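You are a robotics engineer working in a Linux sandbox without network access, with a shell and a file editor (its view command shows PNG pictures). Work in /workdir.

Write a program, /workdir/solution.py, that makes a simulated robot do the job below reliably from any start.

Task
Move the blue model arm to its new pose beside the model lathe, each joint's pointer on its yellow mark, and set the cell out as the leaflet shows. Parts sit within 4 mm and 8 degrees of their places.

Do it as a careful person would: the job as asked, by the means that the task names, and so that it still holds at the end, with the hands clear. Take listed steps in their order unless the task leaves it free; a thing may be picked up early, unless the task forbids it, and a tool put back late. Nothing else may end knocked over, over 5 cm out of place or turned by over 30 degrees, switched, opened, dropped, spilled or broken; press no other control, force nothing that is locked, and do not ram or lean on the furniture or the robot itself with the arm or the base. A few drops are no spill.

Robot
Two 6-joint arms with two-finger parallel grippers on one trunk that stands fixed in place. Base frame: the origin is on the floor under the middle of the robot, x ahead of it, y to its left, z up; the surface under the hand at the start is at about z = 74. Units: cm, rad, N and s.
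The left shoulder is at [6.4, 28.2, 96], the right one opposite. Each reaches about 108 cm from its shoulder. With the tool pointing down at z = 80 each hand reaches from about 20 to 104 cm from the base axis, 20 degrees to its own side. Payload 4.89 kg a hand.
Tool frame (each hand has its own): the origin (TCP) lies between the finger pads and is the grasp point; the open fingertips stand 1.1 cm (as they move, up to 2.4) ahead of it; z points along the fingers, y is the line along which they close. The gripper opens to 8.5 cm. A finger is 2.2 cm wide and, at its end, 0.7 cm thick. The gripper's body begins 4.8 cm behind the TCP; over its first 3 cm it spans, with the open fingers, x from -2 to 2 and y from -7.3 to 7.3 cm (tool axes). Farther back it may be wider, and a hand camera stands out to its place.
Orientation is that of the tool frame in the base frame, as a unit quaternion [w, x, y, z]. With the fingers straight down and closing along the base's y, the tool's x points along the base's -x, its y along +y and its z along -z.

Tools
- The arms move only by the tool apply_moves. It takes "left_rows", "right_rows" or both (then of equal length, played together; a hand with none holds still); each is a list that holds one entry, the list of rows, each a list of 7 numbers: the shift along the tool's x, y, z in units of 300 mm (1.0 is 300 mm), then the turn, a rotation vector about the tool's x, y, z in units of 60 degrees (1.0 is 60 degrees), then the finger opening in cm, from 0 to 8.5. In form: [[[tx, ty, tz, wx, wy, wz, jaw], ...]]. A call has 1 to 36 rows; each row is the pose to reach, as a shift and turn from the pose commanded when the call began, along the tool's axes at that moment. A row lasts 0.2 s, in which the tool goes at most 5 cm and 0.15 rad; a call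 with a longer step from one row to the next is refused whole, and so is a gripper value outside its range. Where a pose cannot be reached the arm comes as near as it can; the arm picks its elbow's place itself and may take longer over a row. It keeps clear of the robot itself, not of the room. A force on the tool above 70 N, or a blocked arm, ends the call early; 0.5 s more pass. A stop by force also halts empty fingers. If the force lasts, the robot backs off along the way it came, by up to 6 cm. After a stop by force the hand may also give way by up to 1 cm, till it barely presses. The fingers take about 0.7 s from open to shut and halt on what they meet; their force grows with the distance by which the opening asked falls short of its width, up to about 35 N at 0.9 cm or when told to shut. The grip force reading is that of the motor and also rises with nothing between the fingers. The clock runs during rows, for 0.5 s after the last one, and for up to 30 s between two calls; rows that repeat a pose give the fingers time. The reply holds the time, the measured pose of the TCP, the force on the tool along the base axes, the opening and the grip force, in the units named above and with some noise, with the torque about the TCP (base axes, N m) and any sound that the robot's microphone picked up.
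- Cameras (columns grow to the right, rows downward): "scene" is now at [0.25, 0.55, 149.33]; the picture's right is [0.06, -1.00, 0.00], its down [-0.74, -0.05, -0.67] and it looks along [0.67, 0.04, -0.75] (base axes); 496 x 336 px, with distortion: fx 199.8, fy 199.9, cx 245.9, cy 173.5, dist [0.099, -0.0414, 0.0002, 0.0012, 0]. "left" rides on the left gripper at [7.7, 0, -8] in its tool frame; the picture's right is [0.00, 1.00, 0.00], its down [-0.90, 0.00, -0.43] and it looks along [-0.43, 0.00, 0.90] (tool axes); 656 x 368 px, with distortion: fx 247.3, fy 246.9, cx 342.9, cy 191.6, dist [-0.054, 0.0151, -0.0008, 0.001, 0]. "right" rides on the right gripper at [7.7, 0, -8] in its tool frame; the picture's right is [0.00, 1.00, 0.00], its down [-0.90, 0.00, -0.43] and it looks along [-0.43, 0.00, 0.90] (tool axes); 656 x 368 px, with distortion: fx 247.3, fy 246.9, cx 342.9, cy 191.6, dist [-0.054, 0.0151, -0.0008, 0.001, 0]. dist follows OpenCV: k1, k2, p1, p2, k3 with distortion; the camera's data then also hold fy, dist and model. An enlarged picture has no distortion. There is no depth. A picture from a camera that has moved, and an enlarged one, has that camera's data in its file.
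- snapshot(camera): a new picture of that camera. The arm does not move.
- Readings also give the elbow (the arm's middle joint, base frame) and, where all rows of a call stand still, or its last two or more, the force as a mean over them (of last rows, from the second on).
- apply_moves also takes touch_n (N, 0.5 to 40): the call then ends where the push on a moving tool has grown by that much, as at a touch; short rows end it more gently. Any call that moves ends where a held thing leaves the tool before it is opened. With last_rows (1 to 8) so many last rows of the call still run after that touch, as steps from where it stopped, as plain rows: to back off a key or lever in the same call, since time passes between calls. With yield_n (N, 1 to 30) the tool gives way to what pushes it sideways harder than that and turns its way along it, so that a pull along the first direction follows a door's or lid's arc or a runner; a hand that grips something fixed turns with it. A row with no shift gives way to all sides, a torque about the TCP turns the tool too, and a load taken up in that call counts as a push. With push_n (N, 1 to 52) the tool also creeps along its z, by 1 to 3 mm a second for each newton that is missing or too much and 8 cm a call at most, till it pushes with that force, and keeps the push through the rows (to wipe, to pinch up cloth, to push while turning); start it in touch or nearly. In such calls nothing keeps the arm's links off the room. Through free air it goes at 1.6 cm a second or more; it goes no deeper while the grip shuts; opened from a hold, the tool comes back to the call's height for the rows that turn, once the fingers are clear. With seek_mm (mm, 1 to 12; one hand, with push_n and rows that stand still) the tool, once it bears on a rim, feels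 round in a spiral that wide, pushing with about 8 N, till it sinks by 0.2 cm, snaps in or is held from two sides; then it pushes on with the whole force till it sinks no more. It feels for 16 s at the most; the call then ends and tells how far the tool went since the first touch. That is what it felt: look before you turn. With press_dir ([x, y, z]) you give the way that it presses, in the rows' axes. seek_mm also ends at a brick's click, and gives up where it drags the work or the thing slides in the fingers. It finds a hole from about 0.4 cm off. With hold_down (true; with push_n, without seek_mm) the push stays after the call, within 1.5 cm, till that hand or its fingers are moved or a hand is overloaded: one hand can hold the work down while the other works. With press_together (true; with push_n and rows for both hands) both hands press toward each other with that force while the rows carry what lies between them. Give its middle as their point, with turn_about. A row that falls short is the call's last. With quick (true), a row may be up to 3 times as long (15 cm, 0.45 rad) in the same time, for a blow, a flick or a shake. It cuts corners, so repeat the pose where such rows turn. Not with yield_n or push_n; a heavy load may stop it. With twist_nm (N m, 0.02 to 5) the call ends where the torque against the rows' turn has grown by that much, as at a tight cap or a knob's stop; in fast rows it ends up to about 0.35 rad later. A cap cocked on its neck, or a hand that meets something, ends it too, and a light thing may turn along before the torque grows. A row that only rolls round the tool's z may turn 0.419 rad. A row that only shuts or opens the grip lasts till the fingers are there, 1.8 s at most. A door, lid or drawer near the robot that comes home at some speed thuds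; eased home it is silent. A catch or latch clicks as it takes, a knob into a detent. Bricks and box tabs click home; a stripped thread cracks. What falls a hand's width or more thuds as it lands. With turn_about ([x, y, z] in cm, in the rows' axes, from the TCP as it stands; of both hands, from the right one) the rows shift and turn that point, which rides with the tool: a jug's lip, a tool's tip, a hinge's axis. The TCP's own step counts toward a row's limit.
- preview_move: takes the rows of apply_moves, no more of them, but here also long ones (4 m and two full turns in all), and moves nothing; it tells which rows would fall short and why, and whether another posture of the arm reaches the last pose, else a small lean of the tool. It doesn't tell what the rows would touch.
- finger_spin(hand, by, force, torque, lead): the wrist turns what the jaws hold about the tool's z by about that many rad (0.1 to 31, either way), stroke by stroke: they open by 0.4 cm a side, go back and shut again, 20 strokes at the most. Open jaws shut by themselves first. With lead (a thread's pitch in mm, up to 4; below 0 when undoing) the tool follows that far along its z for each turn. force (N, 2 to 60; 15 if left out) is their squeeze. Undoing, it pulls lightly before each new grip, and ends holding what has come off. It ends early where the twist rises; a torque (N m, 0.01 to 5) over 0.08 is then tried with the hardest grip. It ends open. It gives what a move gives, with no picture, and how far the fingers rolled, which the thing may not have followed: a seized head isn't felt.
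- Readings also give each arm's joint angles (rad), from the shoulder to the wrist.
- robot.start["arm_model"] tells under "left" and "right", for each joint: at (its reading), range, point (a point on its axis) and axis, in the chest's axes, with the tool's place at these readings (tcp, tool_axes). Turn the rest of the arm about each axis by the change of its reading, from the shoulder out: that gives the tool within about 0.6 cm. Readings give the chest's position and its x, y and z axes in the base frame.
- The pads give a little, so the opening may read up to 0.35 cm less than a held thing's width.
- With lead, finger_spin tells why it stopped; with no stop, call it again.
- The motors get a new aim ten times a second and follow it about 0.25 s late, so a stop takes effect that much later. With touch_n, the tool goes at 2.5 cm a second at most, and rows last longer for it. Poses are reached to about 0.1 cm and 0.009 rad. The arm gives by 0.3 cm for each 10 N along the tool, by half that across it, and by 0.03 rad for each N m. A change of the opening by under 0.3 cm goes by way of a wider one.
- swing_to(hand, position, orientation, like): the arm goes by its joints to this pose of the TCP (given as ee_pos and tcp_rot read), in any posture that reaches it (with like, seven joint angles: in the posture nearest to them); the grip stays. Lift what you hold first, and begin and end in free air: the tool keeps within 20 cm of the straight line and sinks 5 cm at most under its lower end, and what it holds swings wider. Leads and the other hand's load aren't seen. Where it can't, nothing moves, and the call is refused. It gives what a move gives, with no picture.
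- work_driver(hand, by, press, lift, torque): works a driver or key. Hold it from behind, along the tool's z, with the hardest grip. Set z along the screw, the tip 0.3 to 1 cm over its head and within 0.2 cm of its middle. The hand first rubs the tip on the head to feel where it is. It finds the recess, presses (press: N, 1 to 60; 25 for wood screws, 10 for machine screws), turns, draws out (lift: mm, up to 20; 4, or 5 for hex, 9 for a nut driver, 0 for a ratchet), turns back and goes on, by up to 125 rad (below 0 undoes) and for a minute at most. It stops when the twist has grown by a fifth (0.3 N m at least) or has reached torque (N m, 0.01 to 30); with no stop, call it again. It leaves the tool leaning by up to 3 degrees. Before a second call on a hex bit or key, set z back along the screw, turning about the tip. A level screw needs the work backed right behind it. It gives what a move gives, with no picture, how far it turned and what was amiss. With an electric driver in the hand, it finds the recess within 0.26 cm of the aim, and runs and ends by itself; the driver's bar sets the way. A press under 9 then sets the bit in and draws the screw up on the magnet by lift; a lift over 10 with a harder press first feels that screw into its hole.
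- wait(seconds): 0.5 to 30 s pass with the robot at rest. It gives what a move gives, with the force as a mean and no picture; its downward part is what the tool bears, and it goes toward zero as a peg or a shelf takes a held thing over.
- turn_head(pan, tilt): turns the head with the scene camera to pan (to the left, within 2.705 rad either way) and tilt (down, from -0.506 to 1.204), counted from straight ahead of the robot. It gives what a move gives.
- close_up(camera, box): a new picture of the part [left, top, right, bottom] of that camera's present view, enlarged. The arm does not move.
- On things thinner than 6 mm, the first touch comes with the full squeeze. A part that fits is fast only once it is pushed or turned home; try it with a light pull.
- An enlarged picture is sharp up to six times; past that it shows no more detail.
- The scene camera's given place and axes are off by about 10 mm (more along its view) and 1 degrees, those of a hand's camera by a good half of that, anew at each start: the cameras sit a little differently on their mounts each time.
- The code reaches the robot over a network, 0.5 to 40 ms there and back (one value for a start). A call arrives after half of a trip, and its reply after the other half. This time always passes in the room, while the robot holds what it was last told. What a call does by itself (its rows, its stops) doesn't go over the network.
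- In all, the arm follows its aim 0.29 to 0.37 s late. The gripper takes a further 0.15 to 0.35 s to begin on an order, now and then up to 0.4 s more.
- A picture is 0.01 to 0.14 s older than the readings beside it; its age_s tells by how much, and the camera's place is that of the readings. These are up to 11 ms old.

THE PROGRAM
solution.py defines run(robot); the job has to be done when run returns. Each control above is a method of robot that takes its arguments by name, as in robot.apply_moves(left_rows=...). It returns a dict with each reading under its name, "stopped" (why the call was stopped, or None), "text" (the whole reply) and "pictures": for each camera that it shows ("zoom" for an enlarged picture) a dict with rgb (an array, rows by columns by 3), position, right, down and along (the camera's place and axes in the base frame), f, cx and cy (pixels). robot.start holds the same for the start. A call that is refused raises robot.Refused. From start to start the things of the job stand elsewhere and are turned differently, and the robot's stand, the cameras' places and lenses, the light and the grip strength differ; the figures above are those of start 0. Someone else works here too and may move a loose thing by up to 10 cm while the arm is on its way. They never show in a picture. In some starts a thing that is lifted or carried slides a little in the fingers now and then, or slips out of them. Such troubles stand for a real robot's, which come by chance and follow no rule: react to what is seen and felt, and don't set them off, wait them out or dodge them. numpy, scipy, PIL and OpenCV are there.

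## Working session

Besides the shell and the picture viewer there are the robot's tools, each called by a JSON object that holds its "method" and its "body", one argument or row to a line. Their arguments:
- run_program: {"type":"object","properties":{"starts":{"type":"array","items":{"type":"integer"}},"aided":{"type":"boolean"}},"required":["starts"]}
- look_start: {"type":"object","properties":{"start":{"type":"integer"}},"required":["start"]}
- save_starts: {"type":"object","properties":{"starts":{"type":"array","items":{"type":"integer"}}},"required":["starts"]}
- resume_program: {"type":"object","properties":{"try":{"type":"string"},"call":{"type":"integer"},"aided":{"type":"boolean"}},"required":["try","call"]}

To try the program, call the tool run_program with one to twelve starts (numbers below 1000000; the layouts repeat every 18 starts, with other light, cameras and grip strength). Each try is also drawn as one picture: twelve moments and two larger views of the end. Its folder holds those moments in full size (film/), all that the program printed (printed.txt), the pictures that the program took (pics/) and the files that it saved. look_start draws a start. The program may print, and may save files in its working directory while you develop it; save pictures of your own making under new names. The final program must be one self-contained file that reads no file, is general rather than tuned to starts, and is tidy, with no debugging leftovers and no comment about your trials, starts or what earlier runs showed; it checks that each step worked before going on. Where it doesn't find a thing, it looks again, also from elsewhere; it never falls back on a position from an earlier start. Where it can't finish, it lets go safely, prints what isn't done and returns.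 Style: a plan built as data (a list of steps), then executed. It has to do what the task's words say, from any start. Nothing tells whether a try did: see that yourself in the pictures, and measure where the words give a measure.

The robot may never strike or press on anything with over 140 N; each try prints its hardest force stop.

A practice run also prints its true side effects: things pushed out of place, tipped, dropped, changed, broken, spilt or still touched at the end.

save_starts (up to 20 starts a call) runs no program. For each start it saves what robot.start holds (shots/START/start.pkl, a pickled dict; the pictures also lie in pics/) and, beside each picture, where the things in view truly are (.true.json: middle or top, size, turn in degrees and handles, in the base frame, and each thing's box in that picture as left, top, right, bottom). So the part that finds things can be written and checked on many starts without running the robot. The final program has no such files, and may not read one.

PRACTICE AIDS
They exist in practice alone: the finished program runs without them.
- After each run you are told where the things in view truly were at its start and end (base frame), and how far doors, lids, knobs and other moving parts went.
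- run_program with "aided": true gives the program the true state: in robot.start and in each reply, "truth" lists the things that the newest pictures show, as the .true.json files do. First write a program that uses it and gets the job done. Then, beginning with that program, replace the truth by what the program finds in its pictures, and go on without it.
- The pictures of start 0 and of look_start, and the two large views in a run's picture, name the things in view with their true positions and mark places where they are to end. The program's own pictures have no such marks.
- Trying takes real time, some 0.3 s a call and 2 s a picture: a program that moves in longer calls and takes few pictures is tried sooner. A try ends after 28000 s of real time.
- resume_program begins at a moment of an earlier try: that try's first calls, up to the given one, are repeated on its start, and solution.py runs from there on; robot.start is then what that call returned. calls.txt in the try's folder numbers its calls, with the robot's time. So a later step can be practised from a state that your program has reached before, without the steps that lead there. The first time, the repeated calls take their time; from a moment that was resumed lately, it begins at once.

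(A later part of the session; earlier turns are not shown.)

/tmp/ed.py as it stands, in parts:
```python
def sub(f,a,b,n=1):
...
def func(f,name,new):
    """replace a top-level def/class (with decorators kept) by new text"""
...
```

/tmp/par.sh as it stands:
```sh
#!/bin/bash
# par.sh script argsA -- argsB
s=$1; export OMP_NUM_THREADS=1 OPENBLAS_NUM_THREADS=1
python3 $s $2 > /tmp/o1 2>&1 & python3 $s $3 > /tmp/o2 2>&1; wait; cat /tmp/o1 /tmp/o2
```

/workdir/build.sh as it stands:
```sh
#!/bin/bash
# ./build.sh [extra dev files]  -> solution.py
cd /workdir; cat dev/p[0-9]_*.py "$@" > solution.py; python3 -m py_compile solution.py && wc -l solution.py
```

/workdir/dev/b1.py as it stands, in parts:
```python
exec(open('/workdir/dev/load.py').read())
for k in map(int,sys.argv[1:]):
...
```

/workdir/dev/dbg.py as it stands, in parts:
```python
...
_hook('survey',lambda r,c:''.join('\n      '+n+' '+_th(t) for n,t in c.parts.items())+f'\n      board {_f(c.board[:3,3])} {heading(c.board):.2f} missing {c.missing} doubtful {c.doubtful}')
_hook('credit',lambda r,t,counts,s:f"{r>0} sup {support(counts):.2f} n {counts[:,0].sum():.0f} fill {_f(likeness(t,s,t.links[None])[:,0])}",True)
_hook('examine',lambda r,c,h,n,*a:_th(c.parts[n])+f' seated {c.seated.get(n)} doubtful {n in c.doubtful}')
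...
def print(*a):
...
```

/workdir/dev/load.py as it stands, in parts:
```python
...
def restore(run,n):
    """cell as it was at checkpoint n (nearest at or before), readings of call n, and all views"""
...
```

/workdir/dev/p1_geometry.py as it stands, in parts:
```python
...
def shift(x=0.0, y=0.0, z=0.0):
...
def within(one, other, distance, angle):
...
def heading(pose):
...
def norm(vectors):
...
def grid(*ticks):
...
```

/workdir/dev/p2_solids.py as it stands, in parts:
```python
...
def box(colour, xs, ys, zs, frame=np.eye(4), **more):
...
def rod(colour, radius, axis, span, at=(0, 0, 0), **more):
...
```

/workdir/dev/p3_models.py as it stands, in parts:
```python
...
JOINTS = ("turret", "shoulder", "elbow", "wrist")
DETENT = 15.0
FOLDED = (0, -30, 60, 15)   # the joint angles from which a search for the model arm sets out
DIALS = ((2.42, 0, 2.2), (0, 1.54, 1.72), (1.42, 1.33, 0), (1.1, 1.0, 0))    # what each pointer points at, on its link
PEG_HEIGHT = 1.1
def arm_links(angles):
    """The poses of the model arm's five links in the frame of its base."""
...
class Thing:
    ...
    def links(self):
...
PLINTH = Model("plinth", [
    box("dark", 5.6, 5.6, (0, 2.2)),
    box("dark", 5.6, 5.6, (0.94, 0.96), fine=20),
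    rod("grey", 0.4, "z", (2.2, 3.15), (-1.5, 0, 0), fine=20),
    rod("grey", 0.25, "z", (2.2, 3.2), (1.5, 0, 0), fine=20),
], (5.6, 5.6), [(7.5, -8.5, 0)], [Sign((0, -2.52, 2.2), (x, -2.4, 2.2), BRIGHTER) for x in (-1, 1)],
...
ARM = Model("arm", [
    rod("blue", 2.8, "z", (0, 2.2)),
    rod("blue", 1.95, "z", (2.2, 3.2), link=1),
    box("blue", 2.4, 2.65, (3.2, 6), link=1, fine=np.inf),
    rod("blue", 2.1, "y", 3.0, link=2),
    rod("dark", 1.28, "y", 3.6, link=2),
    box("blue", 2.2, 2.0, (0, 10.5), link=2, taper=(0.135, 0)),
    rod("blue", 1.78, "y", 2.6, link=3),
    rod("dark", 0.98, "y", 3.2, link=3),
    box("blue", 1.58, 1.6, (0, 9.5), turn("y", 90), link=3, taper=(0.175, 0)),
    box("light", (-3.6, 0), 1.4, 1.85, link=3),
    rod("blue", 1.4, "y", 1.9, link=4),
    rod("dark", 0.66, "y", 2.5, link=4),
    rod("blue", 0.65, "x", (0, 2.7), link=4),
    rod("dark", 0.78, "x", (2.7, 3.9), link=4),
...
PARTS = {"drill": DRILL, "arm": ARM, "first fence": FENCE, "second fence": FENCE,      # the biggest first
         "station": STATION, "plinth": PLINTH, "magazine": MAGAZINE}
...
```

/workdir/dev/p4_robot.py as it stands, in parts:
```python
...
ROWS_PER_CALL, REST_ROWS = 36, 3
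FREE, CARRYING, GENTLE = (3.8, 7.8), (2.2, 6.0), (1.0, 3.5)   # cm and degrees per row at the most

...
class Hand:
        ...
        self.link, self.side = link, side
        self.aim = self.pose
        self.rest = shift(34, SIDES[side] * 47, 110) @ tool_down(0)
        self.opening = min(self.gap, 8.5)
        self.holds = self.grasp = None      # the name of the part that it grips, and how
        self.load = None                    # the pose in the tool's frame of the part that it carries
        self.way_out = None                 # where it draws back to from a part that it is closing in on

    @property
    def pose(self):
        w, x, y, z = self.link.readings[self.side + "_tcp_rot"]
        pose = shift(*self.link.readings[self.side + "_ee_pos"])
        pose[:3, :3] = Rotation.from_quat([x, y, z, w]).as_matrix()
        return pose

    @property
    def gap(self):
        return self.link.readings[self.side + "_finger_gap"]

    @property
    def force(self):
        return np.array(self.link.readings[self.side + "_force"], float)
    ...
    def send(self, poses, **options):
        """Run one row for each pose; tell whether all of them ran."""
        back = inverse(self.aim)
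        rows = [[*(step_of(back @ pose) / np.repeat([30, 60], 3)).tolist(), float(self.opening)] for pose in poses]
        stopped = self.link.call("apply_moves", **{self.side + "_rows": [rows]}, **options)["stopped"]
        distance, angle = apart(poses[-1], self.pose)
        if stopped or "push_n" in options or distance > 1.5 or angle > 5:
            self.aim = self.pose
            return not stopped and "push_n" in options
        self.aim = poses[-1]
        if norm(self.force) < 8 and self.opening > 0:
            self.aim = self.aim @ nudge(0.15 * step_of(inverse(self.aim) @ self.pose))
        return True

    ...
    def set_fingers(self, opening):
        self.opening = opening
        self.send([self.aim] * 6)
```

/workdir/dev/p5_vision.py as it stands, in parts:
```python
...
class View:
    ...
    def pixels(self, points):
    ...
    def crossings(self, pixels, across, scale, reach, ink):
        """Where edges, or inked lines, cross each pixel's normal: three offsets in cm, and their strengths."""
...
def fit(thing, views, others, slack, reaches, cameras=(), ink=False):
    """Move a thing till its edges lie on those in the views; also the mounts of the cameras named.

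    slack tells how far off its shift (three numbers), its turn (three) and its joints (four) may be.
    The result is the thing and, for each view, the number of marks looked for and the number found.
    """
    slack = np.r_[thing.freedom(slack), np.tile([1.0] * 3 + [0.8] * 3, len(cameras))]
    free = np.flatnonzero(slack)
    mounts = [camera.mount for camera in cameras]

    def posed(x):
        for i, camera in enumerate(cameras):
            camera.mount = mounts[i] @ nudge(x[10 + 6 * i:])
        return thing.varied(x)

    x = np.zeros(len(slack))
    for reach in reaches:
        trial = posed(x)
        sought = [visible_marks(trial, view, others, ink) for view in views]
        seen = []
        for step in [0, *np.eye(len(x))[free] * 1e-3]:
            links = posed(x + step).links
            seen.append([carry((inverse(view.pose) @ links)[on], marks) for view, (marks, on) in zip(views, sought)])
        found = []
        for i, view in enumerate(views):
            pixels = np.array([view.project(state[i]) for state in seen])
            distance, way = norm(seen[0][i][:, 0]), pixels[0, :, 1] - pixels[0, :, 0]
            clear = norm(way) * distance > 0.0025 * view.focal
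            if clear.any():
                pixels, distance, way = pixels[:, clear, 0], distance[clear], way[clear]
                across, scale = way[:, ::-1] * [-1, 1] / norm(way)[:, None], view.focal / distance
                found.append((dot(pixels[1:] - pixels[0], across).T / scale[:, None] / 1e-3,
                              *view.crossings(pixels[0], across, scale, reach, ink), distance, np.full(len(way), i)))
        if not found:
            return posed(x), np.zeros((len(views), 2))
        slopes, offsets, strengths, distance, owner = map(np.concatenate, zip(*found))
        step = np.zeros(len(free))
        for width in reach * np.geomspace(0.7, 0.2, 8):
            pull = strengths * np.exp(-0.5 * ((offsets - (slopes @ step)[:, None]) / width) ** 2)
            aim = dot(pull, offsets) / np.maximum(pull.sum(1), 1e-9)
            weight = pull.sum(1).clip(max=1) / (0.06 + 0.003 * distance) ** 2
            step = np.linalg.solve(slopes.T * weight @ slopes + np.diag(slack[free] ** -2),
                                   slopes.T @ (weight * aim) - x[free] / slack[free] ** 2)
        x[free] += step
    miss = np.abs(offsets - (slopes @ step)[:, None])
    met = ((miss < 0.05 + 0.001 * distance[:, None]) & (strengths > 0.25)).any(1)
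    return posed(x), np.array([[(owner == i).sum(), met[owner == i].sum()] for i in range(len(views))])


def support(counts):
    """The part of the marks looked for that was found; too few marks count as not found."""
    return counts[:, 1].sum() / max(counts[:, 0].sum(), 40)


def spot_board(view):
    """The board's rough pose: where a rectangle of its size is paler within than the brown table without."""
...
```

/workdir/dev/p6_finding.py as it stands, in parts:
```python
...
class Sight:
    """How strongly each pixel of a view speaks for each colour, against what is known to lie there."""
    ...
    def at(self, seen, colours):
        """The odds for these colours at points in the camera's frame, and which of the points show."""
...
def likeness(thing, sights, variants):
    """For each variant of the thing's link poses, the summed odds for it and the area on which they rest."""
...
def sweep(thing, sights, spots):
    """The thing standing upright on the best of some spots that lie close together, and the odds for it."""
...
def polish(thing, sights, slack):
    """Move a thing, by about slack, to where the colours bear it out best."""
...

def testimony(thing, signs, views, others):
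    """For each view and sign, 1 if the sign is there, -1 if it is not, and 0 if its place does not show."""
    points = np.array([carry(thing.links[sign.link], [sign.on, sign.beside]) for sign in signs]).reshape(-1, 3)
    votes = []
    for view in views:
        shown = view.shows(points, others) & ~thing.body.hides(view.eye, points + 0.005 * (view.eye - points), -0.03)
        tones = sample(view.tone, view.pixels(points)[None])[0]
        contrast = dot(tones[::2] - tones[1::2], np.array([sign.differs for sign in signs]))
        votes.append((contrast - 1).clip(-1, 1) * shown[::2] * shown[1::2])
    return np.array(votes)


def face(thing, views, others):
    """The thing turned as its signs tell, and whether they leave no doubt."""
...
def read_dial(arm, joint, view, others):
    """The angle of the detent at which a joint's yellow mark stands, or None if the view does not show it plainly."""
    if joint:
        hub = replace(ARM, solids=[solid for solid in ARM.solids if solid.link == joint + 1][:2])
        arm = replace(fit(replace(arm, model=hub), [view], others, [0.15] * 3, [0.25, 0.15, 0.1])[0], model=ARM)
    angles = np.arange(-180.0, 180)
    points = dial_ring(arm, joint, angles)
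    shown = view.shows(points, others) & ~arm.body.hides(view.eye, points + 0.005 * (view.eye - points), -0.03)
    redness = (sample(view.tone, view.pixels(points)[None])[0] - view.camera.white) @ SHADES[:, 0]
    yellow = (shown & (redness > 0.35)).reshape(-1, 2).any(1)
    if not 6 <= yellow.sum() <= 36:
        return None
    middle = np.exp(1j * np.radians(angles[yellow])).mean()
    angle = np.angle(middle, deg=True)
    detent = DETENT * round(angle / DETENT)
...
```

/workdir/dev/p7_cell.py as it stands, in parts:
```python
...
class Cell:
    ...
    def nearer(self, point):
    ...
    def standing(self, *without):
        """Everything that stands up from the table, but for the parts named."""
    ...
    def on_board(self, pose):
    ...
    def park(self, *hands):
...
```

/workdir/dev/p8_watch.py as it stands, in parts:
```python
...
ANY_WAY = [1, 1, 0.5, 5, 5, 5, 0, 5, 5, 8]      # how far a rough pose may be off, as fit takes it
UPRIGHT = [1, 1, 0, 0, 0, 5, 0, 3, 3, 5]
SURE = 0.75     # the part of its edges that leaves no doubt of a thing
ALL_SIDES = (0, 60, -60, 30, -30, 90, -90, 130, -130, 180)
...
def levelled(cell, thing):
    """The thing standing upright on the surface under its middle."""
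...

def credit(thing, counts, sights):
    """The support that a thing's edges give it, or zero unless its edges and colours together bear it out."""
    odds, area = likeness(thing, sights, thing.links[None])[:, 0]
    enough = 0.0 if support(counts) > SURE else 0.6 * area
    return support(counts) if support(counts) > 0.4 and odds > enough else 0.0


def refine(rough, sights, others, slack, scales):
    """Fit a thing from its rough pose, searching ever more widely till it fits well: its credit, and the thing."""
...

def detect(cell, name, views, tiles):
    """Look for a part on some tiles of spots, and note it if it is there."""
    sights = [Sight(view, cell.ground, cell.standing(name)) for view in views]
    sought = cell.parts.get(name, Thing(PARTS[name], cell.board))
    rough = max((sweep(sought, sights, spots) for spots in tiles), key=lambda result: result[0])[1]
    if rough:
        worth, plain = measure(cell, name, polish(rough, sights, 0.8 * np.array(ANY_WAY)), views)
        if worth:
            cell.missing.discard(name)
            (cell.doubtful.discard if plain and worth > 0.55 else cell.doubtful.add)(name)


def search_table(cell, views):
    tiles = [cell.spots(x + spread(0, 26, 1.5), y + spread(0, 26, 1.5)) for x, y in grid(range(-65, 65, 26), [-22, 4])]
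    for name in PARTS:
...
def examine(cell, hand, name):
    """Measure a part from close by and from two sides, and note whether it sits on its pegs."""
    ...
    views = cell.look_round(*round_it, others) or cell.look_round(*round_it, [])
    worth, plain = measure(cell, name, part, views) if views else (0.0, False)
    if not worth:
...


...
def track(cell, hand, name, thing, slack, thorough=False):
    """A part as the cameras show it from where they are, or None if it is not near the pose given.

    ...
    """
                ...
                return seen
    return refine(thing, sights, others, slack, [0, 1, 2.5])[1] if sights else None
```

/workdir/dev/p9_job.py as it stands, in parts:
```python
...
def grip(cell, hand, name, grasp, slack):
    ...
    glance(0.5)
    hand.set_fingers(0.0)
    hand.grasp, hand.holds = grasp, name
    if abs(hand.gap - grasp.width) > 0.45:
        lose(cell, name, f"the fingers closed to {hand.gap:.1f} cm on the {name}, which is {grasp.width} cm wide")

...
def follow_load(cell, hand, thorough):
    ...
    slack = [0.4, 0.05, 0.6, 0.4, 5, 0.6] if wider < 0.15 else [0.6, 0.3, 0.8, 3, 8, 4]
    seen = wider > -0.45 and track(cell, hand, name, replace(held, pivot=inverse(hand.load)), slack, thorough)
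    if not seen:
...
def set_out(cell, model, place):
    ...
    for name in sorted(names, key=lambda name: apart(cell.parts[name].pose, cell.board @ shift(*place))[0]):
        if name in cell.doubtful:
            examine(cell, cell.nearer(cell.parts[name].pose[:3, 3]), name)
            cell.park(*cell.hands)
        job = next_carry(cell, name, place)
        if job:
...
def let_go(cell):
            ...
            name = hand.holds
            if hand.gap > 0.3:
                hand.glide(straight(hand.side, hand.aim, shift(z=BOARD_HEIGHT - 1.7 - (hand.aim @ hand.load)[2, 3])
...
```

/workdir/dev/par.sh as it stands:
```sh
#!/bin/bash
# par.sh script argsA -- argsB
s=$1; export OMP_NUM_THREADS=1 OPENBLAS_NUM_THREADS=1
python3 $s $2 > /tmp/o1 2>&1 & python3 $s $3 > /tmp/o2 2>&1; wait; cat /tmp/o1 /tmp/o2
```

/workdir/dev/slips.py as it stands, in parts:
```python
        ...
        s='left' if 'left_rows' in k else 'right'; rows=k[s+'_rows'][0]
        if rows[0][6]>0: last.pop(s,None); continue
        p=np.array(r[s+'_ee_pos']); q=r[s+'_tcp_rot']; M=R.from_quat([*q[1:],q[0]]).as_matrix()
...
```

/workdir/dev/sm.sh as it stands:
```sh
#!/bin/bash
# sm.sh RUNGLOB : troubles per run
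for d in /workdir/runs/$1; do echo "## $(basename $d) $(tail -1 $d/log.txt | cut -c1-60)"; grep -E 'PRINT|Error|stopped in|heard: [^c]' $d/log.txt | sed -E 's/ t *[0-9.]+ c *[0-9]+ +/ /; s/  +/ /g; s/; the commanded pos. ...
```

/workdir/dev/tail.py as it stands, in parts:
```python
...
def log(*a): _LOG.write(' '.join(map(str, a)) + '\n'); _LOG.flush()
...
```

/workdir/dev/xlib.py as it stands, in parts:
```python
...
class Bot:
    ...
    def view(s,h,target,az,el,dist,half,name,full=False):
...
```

```bash
cd /workdir; cat > /tmp/e3.py <<'EOF'
exec(open('/workdir/dev/ed.py').read())
# grip force
sub('p4',"FREE, CARRYING, GENTLE =","GRIP = 17.0     # the squeeze, in N, that holds any of the parts; a much harder one may crush them\nFREE, CARRYING, GENTLE =")
sub('p4',"if norm(self.force) < 8 and self.opening > 0:","if norm(self.force) < 8 and not self.pinches:")
sub('p4','''    @property
    def force(self):''','''    @property
    def pinches(self):
        return self.gap > self.opening + 0.18

    @property
    def force(self):''')
sub('p4','''        self.send([self.aim] * 6)
''','''        self.send([self.aim] * 6)

    def squeeze(self, width):
        """Close the fingers on something about so wide, no harder than need be."""
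        for short in (0.45, 0.77, 1.1):
            self.set_fingers(max(width - short, 0.0))
            if self.link.readings[self.side + "_grasp_force"] > GRIP:
                break
''')
sub('p9',"""    hand.set_fingers(0.0)
    hand.grasp, hand.holds = grasp, name
    if abs(hand.gap - grasp.width) > 0.45:""","""    hand.grasp, hand.holds = grasp, name
    hand.squeeze(grasp.width)
    if not hand.pinches or abs(hand.gap - grasp.width) > 0.4:""")
sub('p9',"seen = wider > -0.45 and track(","seen = hand.pinches and track(")
sub('p9',"if hand.gap > 0.3:","if hand.pinches:")
# per-link support
sub('p5',"for each view, the number of marks looked for and the number found.","for each view and link, the number of marks looked for and the number found.")
sub('p5',"*view.crossings(pixels[0], across, scale, reach, ink), distance, np.full(len(way), i)))","*view.crossings(pixels[0], across, scale, reach, ink), distance,\n                              np.c_[np.full(len(way), i), sought[i][1][clear]]))")
sub('p5',"""    x = np.zeros(len(slack))
    for reach in reaches:""","""    x, counts = np.zeros(len(slack)), np.zeros((len(views), len(thing.links), 2))
    for reach in reaches:""")
sub('p5',"return posed(x), np.zeros((len(views), 2))","return posed(x), counts")
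sub('p5',"""    return posed(x), np.array([[(owner == i).sum(), met[owner == i].sum()] for i in range(len(views))])""",
"""    np.add.at(counts, tuple(owner.T), np.c_[np.ones(len(met)), met])
    return posed(x), counts""")
func('p5','support','''
def support(counts):
    """The part of the marks looked for that was found; it is less if they were few, or if a link lacks its own."""
    sought, found = counts.sum(0).T
    return min(found.sum() / max(sought.sum(), 40), 0.25 + np.min((found + 8) / (sought + 8)))
''')
sub('p3','''DIALS = (''','''TRAVEL = ((-60, 75), (-75, 60), (-90, 90))      # how far its shoulder, elbow and wrist go
DIALS = (''')
sub('p6','''def testimony(''','''def bend(arm, sights):
    """The model arm with its joints where the colours bear it out best, however far off they were."""
    ticks = [np.arange(low, high + 1, DETENT) for low, high in TRAVEL]
    choices = grid(arm.angles[0] + DETENT * np.arange(-2, 3), *ticks)
    odds = likeness(arm, sights, arm.pose @ np.array([arm_links(angles) for angles in choices]))[0]
    return replace(arm, angles=choices[odds.argmax()])


def testimony(''')
func('p8','credit','''
def credit(thing, counts, sights):
    """The support that a thing's edges give it, or zero unless its edges and colours together bear it out."""
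    odds, area = likeness(thing, sights, thing.links[None])[:, 0]
    enough = np.clip(3 * (SURE - support(counts)), 0, 0.6) * area
    return support(counts) if support(counts) > 0.4 and odds > enough else 0.0
''')
func('p8','measure','''
def measure(cell, name, rough, views, least):
    """Fit a part to the views, and note it if they bear it out well enough; tell that, and if they show its front."""
    others = cell.standing(name)
    sights = [Sight(view, cell.ground, others) for view in views]
    worth, thing = refine(levelled(cell, rough), sights, others, UPRIGHT, [0])
    if worth < SURE and rough.model is ARM:
        bent = refine(bend(levelled(cell, thing or rough), sights), sights, others, UPRIGHT, [0, 1])
        worth, thing = max((worth, thing), bent, key=lambda result: result[0])
    if worth < SURE:
        more, free = refine(rough, sights, others, ANY_WAY, [0, 0.8, 2.4])
        if more > worth + 0.03:
            worth, thing = more, free
            if within(levelled(cell, free).pose, free.pose, 0.3, 2.5):
                thing = fit(levelled(cell, free), views, others, UPRIGHT, [0.3, 0.2, 0.12])[0]
    if worth < least:
        return 0.0, False
    cell.parts[name], plain = (thing, True) if name in cell.seated else face(thing, views, others)
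    return worth, plain
''')
func('p8','detect','''
def detect(cell, name, views, tiles):
    """Look for a part where it was and on some tiles of spots, and note it if it is there."""
    worth, plain = measure(cell, name, cell.parts[name], views, FAIR) if name in cell.parts else (0.0, False)
    if not worth:
        sights = [Sight(view, cell.ground, cell.standing(name)) for view in views]
        sought = cell.parts.get(name, Thing(PARTS[name], cell.board))
        rough = max((sweep(sought, sights, spots) for spots in tiles), key=lambda result: result[0])[1]
        if rough:
            worth, plain = measure(cell, name, polish(rough, sights, 0.8 * np.array(ANY_WAY)), views, 0.4)
    if worth:
        cell.missing.discard(name)
        (cell.doubtful.discard if plain and worth > FAIR else cell.doubtful.add)(name)
''')
sub('p8',"SURE = 0.75     # the part of its edges that leaves no doubt of a thing","SURE, FAIR = 0.75, 0.58     # the part of its edges that leaves no doubt of a thing, and one that will do")
sub('p8',"measure(cell, name, part, views) if views","measure(cell, name, part, views, FAIR) if views")
sub('p8',"""    return refine(thing, sights, others, slack, [0, 1, 2.5])[1] if sights else None""","""    worth, seen = refine(thing, sights, others, slack, [0, 1, 2.5]) if sights else (0.0, None)
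    return seen if worth > 0.5 else None""")
sub('p9',"""        if name in cell.doubtful:
            examine(cell, cell.nearer(cell.parts[name].pose[:3, 3]), name)
            cell.park(*cell.hands)
""","""        if name in cell.doubtful or within(cell.parts[name].pose, cell.board @ shift(*place), 0.6, 181):
            examine(cell, cell.nearer(cell.parts[name].pose[:3, 3]), name)
            cell.park(*cell.hands)
        if name in cell.seated:
            return None
""")
sub('dbg',"n {counts[:,0].sum():.0f}","n {counts[...,0].sum():.0f}")
EOF
python3 /tmp/e3.py; sed -i 's/if rows\[0\]\[6\]>0: last/if r[s+"_finger_gap"]<rows[0][6]+0.18 and not r["stopped"]: last/' dev/slips.py
cat > /tmp/t2.py <<'EOF'
exec(open('/workdir/dev/load.py').read())
import re
rng=np.random.default_rng(int(sys.argv[1]))
for run in sys.argv[2:]:
    L=[l for l in open(f'/workdir/runs/{run}/log.txt') if '< examine arm' in l and 'seated (' in l]
    c,V=restore(run,int(L[0].split()[0])); c.parts.pop('plinth'); c.parts['plinth']=Thing(PLINTH,c.board@shift(7.5,-8.5,0))
    for l in L[:5]:
        n=int(l.split()[0]); vs=[V[i] for i in sorted(V) if i<=n][-2:]
        tj=np.array(re.search(r'trueJ \[([^\]]*)\]',l)[1].split(),float)
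        if np.isnan(tj).any(): continue
        T=Thing(ARM,c.board@shift(7.5,-8.5,2.2),tj); o=c.standing('arm'); t,cn=fit(T,vs,o,UPRIGHT,[.2,.12]); s=cn.sum(0)
        out=f'{run[-6:]} {n} sup {support(cn):.2f} {(s[:,1]/np.maximum(s[:,0],1)).round(2)}'
        for k in range(3):
            d=np.zeros(4); j=rng.integers(4); d[j]=rng.choice([-1,1])*rng.uniform(10,30 if j==0 else 50); d[rng.integers(1,4)]+=rng.normal()*10
            t0=time.time(); c.seated['arm']=1; w,p=measure(c,'arm',replace(T,angles=tj+d),vs,FAIR); r=c.parts['arm']
            e=r.angles-tj; e[0]+=heading(c.on_board(r.pose))
            out+=f' | {w:.2f}'+(f' err {np.abs(e).max():.0f}' if w else '')+(f' {d.round(0)}' if not w or np.abs(e).max()>4 else '')
        print(out,flush=True)
EOF
/tmp/par.sh /tmp/t2.py "0 020_start2 020_start4 020_start6" "1 020_start8 020_start11 020_start14"
```

```text
start2 116 sup 0.93 [0.98 0.95 0.9  0.92 0.96] | 0.83 err 22 [ 0.  1.  0. 21.] | 0.94 err 1 | 0.93 err 1
start2 166 sup 0.91 [0.91 0.98 0.9  0.91 0.89] | 0.81 err 46 [ 0. -2.  0. 44.] | 0.84 err 14 [ 0. -3.  0. 17.] | 0.82 err 27 [  0.  -1.   0. -27.]
start2 200 sup 0.90 [0.84 0.95 0.9  0.92 0.88] | 0.86 err 75 [-23.   0.   9.   0.] | 0.83 err 60 [ 0.  0. 41.  0.] | 0.86 err 75 [ 0. 36.  0. -2.]
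start2 262 sup 0.91 [0.93 1.   0.91 0.9  0.89] | 0.80 err 105 [ 0.  2. 39.  0.] | 0.90 err 1 | 0.76 err 67 [ 0.  0. 15. 33.]
start4 113 sup 0.84 [0.86 0.86 0.87 0.82 0.8 ] | 0.85 err 1 | 0.84 err 1 | 0.76 err 15 [ 0. 41.  0.  0.]
start4 153 sup 0.82 [0.97 0.89 0.75 0.79 0.85] | 0.77 err 1 | 0.79 err 8 [  0.   0.   0. -48.] | 0.80 err 0
start4 170 sup 0.81 [0.97 0.92 0.79 0.75 0.81] | 0.82 err 1 | 0.81 err 1 | 0.82 err 1
start4 192 sup 0.82 [0.87 0.91 0.76 0.85 0.81] | 0.83 err 0 | 0.78 err 15 [ 0. 48.  0.  0.] | 0.83 err 0
start4 202 sup 0.83 [0.91 0.86 0.89 0.69 0.88] | 0.77 err 27 [-25.   0.   0.   6.] | 0.82 err 0 | 0.77 err 15 [ 0. -4. 11.  0.]
start6 118 sup 0.87 [0.89 0.97 0.91 0.8  0.89] | 0.78 err 27 [ 0.  0.  0. 26.] | 0.86 err 1 | 0.86 err 1
start6 158 sup 0.85 [0.8  0.94 0.8  0.91 0.84] | 0.85 err 1 | 0.85 err 1 | 0.80 err 7 [ 0.  2.  0. 11.]
start6 174 sup 0.84 [0.82 0.68 0.77 0.93 0.83] | 0.83 err 2 | 0.83 err 2 | 0.83 err 2
start6 195 sup 0.86 [0.82 0.84 0.91 0.88 0.81] | 0.82 err 16 [15.  1.  0.  0.] | 0.82 err 42 [ 21.   0. -10.   0.] | 0.81 err 16 [16.  0. 13.  0.]
start6 205 sup 0.89 [0.91 0.92 0.92 0.91 0.83] | 0.87 err 0 | 0.83 err 25 [22.  3.  0.  0.] | 0.76 err 47 [ 0.  0.  4. 46.]
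start8 131 sup 0.90 [0.86 0.92 0.91 0.85 0.94] | 0.85 err 75 [ 0. 35.  0.  0.] | 0.90 err 0 | 0.80 err 14 [  0. -32.   0.   0.]
start8 169 sup 0.87 [0.86 0.89 0.88 0.84 0.88] | 0.78 err 1 | 0.82 err 9 [-19.   0.   0.  -3.] | 0.86 err 1
start8 186 sup 0.90 [0.9  0.94 0.93 0.87 0.9 ] | 0.86 err 15 [-20. -27.   0.   0.] | 0.82 err 36 [  0.   0.   0. -36.] | 0.89 err 1
start8 208 sup 0.87 [0.88 0.94 0.88 0.83 0.9 ] | 0.88 err 1 | 0.85 err 3 | 0.87 err 1
start8 218 sup 0.90 [0.98 0.86 0.92 0.89 0.88] | 0.90 err 1 | 0.91 err 1 | 0.91 err 1
tart11 129 sup 0.92 [0.95 0.97 0.94 0.86 0.94] | 0.80 err 26 [ 0.  0.  0. 26.] | 0.84 err 76 [ 27.   0.   0. -12.] | 0.93 err 2
tart11 167 sup 0.88 [0.83 0.83 0.84 0.9  0.92] | 0.83 err 0 | 0.83 err 0 | 0.79 err 13 [  0.   0.  -8. -29.]
tart11 184 sup 0.91 [0.9  0.84 0.89 0.97 0.88] | 0.88 err 0 | 0.88 err 0 | 0.88 err 0
tart11 206 sup 0.89 [0.88 1.   0.95 0.82 0.89] | 0.87 err 6 [0. 0. 0. 6.] | 0.86 err 14 [  0.   0.   5. -23.] | 0.87 err 15 [  0.   0. -28.   0.]
tart11 215 sup 0.88 [0.89 0.92 0.93 0.8  0.89] | 0.82 err 2 | 0.82 err 13 [  0.   0.  -7. -39.] | 0.88 err 1
tart14 163 sup 0.94 [0.98 0.97 0.92 0.94 0.94] | 0.94 err 1 | 0.94 err 1 | 0.80 err 40 [  0.   0.   0. -41.]
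tart14 200 sup 0.81 [0.59 0.65 0.88 0.86 0.77] | 0.80 err 1 | 0.80 err 1 | 0.80 err 1
tart14 216 sup 0.78 [0.57 0.59 0.83 0.82 0.79] | 0.77 err 2 | 0.77 err 2 | 0.75 err 1
tart14 232 sup 0.80 [0.68 0.77 0.84 0.87 0.73] | 0.79 err 2 | 0.73 err 14 [  0.   0. -30.   0.] | 0.00 [26.  0. -4.  0.]
tart14 252 sup 0.82 [0.82 0.71 0.87 0.81 0.81] | 0.76 err 19 [ 0.  0.  0. 19.] | 0.72 err 90 [-16.   0. -11.   0.] | 0.76 err 44 [  0.   0.   0. -43.]
```

```bash
cd /workdir; cat > /tmp/e4.py <<'EOF'
exec(open('/workdir/dev/ed.py').read())
sub('p3','''    rod("blue", 2.1, "y", 3.0, link=2),
    rod("dark", 1.28, "y", 3.6, link=2),
    box("blue", 2.2, 2.0, (0, 10.5), link=2, taper=(0.135, 0)),
    rod("blue", 1.78, "y", 2.6, link=3),
    rod("dark", 0.98, "y", 3.2, link=3),
''','''    rod("blue", 2.1, "y", 3.0, (0, 0, 6), link=1),
    rod("dark", 1.28, "y", 3.6, (0, 0, 6), link=1),
    box("blue", 2.2, 2.0, (0, 10.5), link=2, taper=(0.135, 0)),
    rod("blue", 1.78, "y", 2.6, (0, 0, 10.5), link=2),
    rod("dark", 0.98, "y", 3.2, (0, 0, 10.5), link=2),
''')
sub('p3','''    rod("blue", 1.4, "y", 1.9, link=4),
    rod("dark", 0.66, "y", 2.5, link=4),
''','''    rod("blue", 1.4, "y", 1.9, (9.5, 0, 0), link=3),
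    rod("dark", 0.66, "y", 2.5, (9.5, 0, 0), link=3),
''')
sub('p6',"if solid.link == joint + 1][:2])","if solid.link == joint][-2:])")
sub('p3',"TRAVEL = ((-60, 75), (-75, 60), (-90, 90))      # how far its shoulder, elbow and wrist go\n","")
func('p6','bend','''
def bend(arm, joint, views, others):
    """The model arm with a joint where most edges of the limb beyond it are found, even far from where it was."""
    limb = replace(arm, model=replace(ARM, solids=[solid for solid in ARM.solids if solid.link == max(joint + 1, 2)]))
    turning = np.arange(4) == joint
    trials = [fit(replace(limb, angles=arm.angles + turning * angle), views, others,
                  [0.15, 0.15, 0.1, 0, 0, 0, *(5 * turning)], [0.5, 0.25, 0.12]) for angle in sorted(range(-64, 65, 8), key=abs)]
    best = np.argmax([support(counts) - 0.002 * i for i, (_, counts) in enumerate(trials)])
    return replace(arm, angles=trials[best][0].angles)
''')
sub('p8',"""    if worth < SURE and rough.model is ARM:
        bent = refine(bend(levelled(cell, thing or rough), sights), sights, others, UPRIGHT, [0, 1])
        worth, thing = max((worth, thing), bent, key=lambda result: result[0])
""","")
sub('p8',"""    worth, plain = measure(cell, name, part, views, FAIR) if views""","""    for joint in range(name not in cell.seated, len(JOINTS)) if part.model is ARM else ():
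        part = bend(part, joint, views, others)
    worth, plain = measure(cell, name, part, views, FAIR) if views""")
s=open('/tmp/t2.py').read()
s=s.replace("w,p=measure(c,'arm',replace(T,angles=tj+d),vs,FAIR)","A=replace(T,angles=tj+d*(k>0),pose=T.pose@shift(*rng.normal(size=2)*.1))\n            for j in range(4): A=bend(A,j,vs,o)\n            w,p=measure(c,'arm',A,vs,FAIR)").replace("print(out,","print(out,f'{time.time()-t0:.0f}s',").replace(" {(s[:,1]/np.maximum(s[:,0],1)).round(2)}","")
open('/tmp/t2.py','w').write(s)
EOF
python3 /tmp/e4.py; /tmp/par.sh /tmp/t2.py "0 020_start2 020_start4 020_start6" "1 020_start8 020_start11 020_start14"
```

```text
start2 116 sup 0.94 | 0.94 err 1 | 0.94 err 1 | 0.94 err 1 2s
start2 166 sup 0.91 | 0.90 err 1 | 0.91 err 1 | 0.90 err 1 3s
start2 200 sup 0.89 | 0.89 err 0 | 0.00 [ 0. 33. 15.  0.] | 0.00 [  0.  20.   0. -46.] 4s
start2 262 sup 0.89 | 0.88 err 1 | 0.89 err 1 | 0.80 err 3 2s
start4 113 sup 0.82 | 0.81 err 0 | 0.00 [  0. -48.  18.   0.] | 0.82 err 1 3s
start4 153 sup 0.84 | 0.82 err 1 | 0.83 err 1 | 0.83 err 1 2s
start4 170 sup 0.82 | 0.83 err 1 | 0.83 err 1 | 0.83 err 1 3s
start4 192 sup 0.82 | 0.82 err 1 | 0.83 err 1 | 0.81 err 0 2s
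start4 202 sup 0.83 | 0.78 err 1 | 0.78 err 1 | 0.81 err 1 3s
start6 118 sup 0.86 | 0.86 err 1 | 0.86 err 1 | 0.85 err 1 2s
start6 158 sup 0.87 | 0.87 err 1 | 0.00 [  0. -42.   0.   4.] | 0.87 err 1 3s
start6 174 sup 0.86 | 0.85 err 2 | 0.85 err 2 | 0.69 err 90 [  0.  16. -41.   0.] 3s
start6 195 sup 0.87 | 0.88 err 1 | 0.00 [-20.  28.   0.   0.] | 0.82 err 5 [  0.   1.   0. -39.] 3s
start6 205 sup 0.88 | 0.88 err 1 | 0.88 err 1 | 0.83 err 7 [  0.  10. -38.   0.] 2s
start8 131 sup 0.89 | 0.90 err 0 | 0.90 err 1 | 0.89 err 0 3s
start8 169 sup 0.88 | 0.88 err 1 | 0.00 [  0. -49.   0. -19.] | 0.88 err 1 3s
start8 186 sup 0.90 | 0.91 err 1 | 0.00 [  0. -12.   0. -36.] | 0.00 [ 0. 30.  0.  0.] 4s
start8 208 sup 0.88 | 0.88 err 1 | 0.00 [  0. -44.   0.  -0.] | 0.79 err 15 [  0. -10.   0.  36.] 2s
start8 218 sup 0.90 | 0.91 err 1 | 0.90 err 1 | 0.00 [ 0. 43. -4.  0.] 5s
tart11 129 sup 0.90 | 0.90 err 1 | 0.59 err 84 [-16.   9.   0.   0.] | 0.00 [  0. -23.  27.   0.] 4s
tart11 167 sup 0.86 | 0.87 err 1 | 0.90 err 1 | 0.88 err 1 2s
tart11 184 sup 0.91 | 0.90 err 0 | 0.00 [ 0. 39.  6.  0.] | 0.00 [  0. -30.   0.   0.] 5s
tart11 206 sup 0.91 | 0.90 err 1 | 0.89 err 1 | 0.61 err 65 [  0. -34.   0.   0.] 3s
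tart11 215 sup 0.88 | 0.89 err 1 | 0.87 err 1 | 0.88 err 1 2s
tart14 163 sup 0.93 | 0.92 err 1 | 0.93 err 1 | 0.92 err 1 4s
tart14 200 sup 0.81 | 0.77 err 5 [ 0.  2.  0. 46.] | 0.81 err 3 | 0.00 [  0.  10.   0. -28.] 4s
tart14 216 sup 0.79 | 0.78 err 2 | 0.76 err 5 [  0. -34.   0.   4.] | 0.76 err 2 3s
tart14 232 sup 0.78 | 0.78 err 2 | 0.78 err 2 | 0.77 err 5 [  0.  -5. -12.   0.] 3s
tart14 252 sup 0.82 | 0.83 err 1 | 0.79 err 3 | 0.84 err 1 3s
```

```bash
cd /workdir; cat > /tmp/e5.py <<'EOF'
exec(open('/workdir/dev/ed.py').read())
func('p6','bend','''
def bend(arm, joint, views, others):
    """The model arm with a joint where the edges of the limb beyond it are plainly found, even far from where it was."""
    limb = replace(arm, model=replace(ARM, solids=[solid for solid in ARM.solids if solid.link == max(joint + 1, 2)]))
    turning = np.arange(len(JOINTS)) == joint
    best = 0.55
    for angle in sorted(range(-64, 65, 8), key=abs):
        trial, counts = fit(replace(limb, angles=limb.angles + turning * angle), views, others,
                            [0.15, 0.15, 0.1, 0, 0, 0, *(5 * turning)], [0.5, 0.25, 0.12])
        if support(counts) > best + 0.02:
            best, arm = support(counts), replace(arm, angles=trial.angles)
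    return arm
''')
sub('p8',"""    for joint in range(name not in cell.seated, len(JOINTS)) if part.model is ARM else ():
        part = bend(part, joint, views, others)
""","")
sub('p8',"""    worth, thing = refine(levelled(cell, rough), sights, others, UPRIGHT, [0])
""","""    if rough.model is ARM:
        for joint in (1, 0, 1, 2, 3) if name in cell.seated else (1, 2, 3):
            rough = bend(rough, joint, views[:3], others)
    worth, thing = refine(levelled(cell, rough), sights, others, UPRIGHT, [0])
""")
s=open('/tmp/t2.py').read()
s=s.replace("            for j in range(4): A=bend(A,j,vs,o)\n","").replace("print(out,","0 if out.count('[')==0 else print(out,")
open('/tmp/t2.py','w').write(s)
EOF
python3 /tmp/e5.py; /tmp/par.sh /tmp/t2.py "0 020_start2 020_start4 020_start6" "1 020_start8 020_start11 020_start14"
```

```text
start6 195 sup 0.87 | 0.88 err 0 | 0.00 [-20.  28.   0.   0.] | 0.87 err 0 3s
start8 208 sup 0.88 | 0.87 err 1 | 0.71 err 32 [  0. -44.   0.  -0.] | 0.87 err 1 3s
tart14 200 sup 0.81 | 0.78 err 5 [ 0.  2.  0. 46.] | 0.81 err 3 | 0.80 err 1 3s
```

```bash
cd /workdir; ./build.sh dev/dbg.py dev/tail.py; python3 dev/smoke.py 020_start4 125 2>&1 | tail -5; grep -c . /tmp/smoke/log.txt; grep -E 'PRINT|< grip|examine' /tmp/smoke/log.txt | cut -c1-150 | head -5; rm -rf runs/014_* runs/015_*; sed -i "s/| grep -vE \"touch_n': 8\\\\}\"/| grep -vE \"touch_n': 8\\\\}|it sank\"/" dev/sm.sh; free -m | head -2
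```

```text
2000 solution.py
19 troubles; Not done: find the parts; set the arm on the plint
180
  44 t 137.2 c   43      < grip gap 5.61
  66 t 166.9 c   46      > examine left plinth
  70 t 173.8 c   46      < examine plinth [ 7.47 -8.48  0.  ] yaw -0.2 lean 0.0  ERR [-0.06  0.04  0.   -0.19] true tilt 0 seated (7.5, -8.5, 0) doubt
  73 t 182.6 c   47    > examine left arm
  78 t 198.4 c   49    < examine arm [-9.5  -8.12  0.  ] yaw -113.3 lean 0.0 [  0.   -30.09  59.76  15.1 ] ERR [-0.01  0.01  0.   -0.27] true tilt 0 t
               total        used        free      shared  buff/cache   available
Mem:            3991         350        3078          13         795        3641
```

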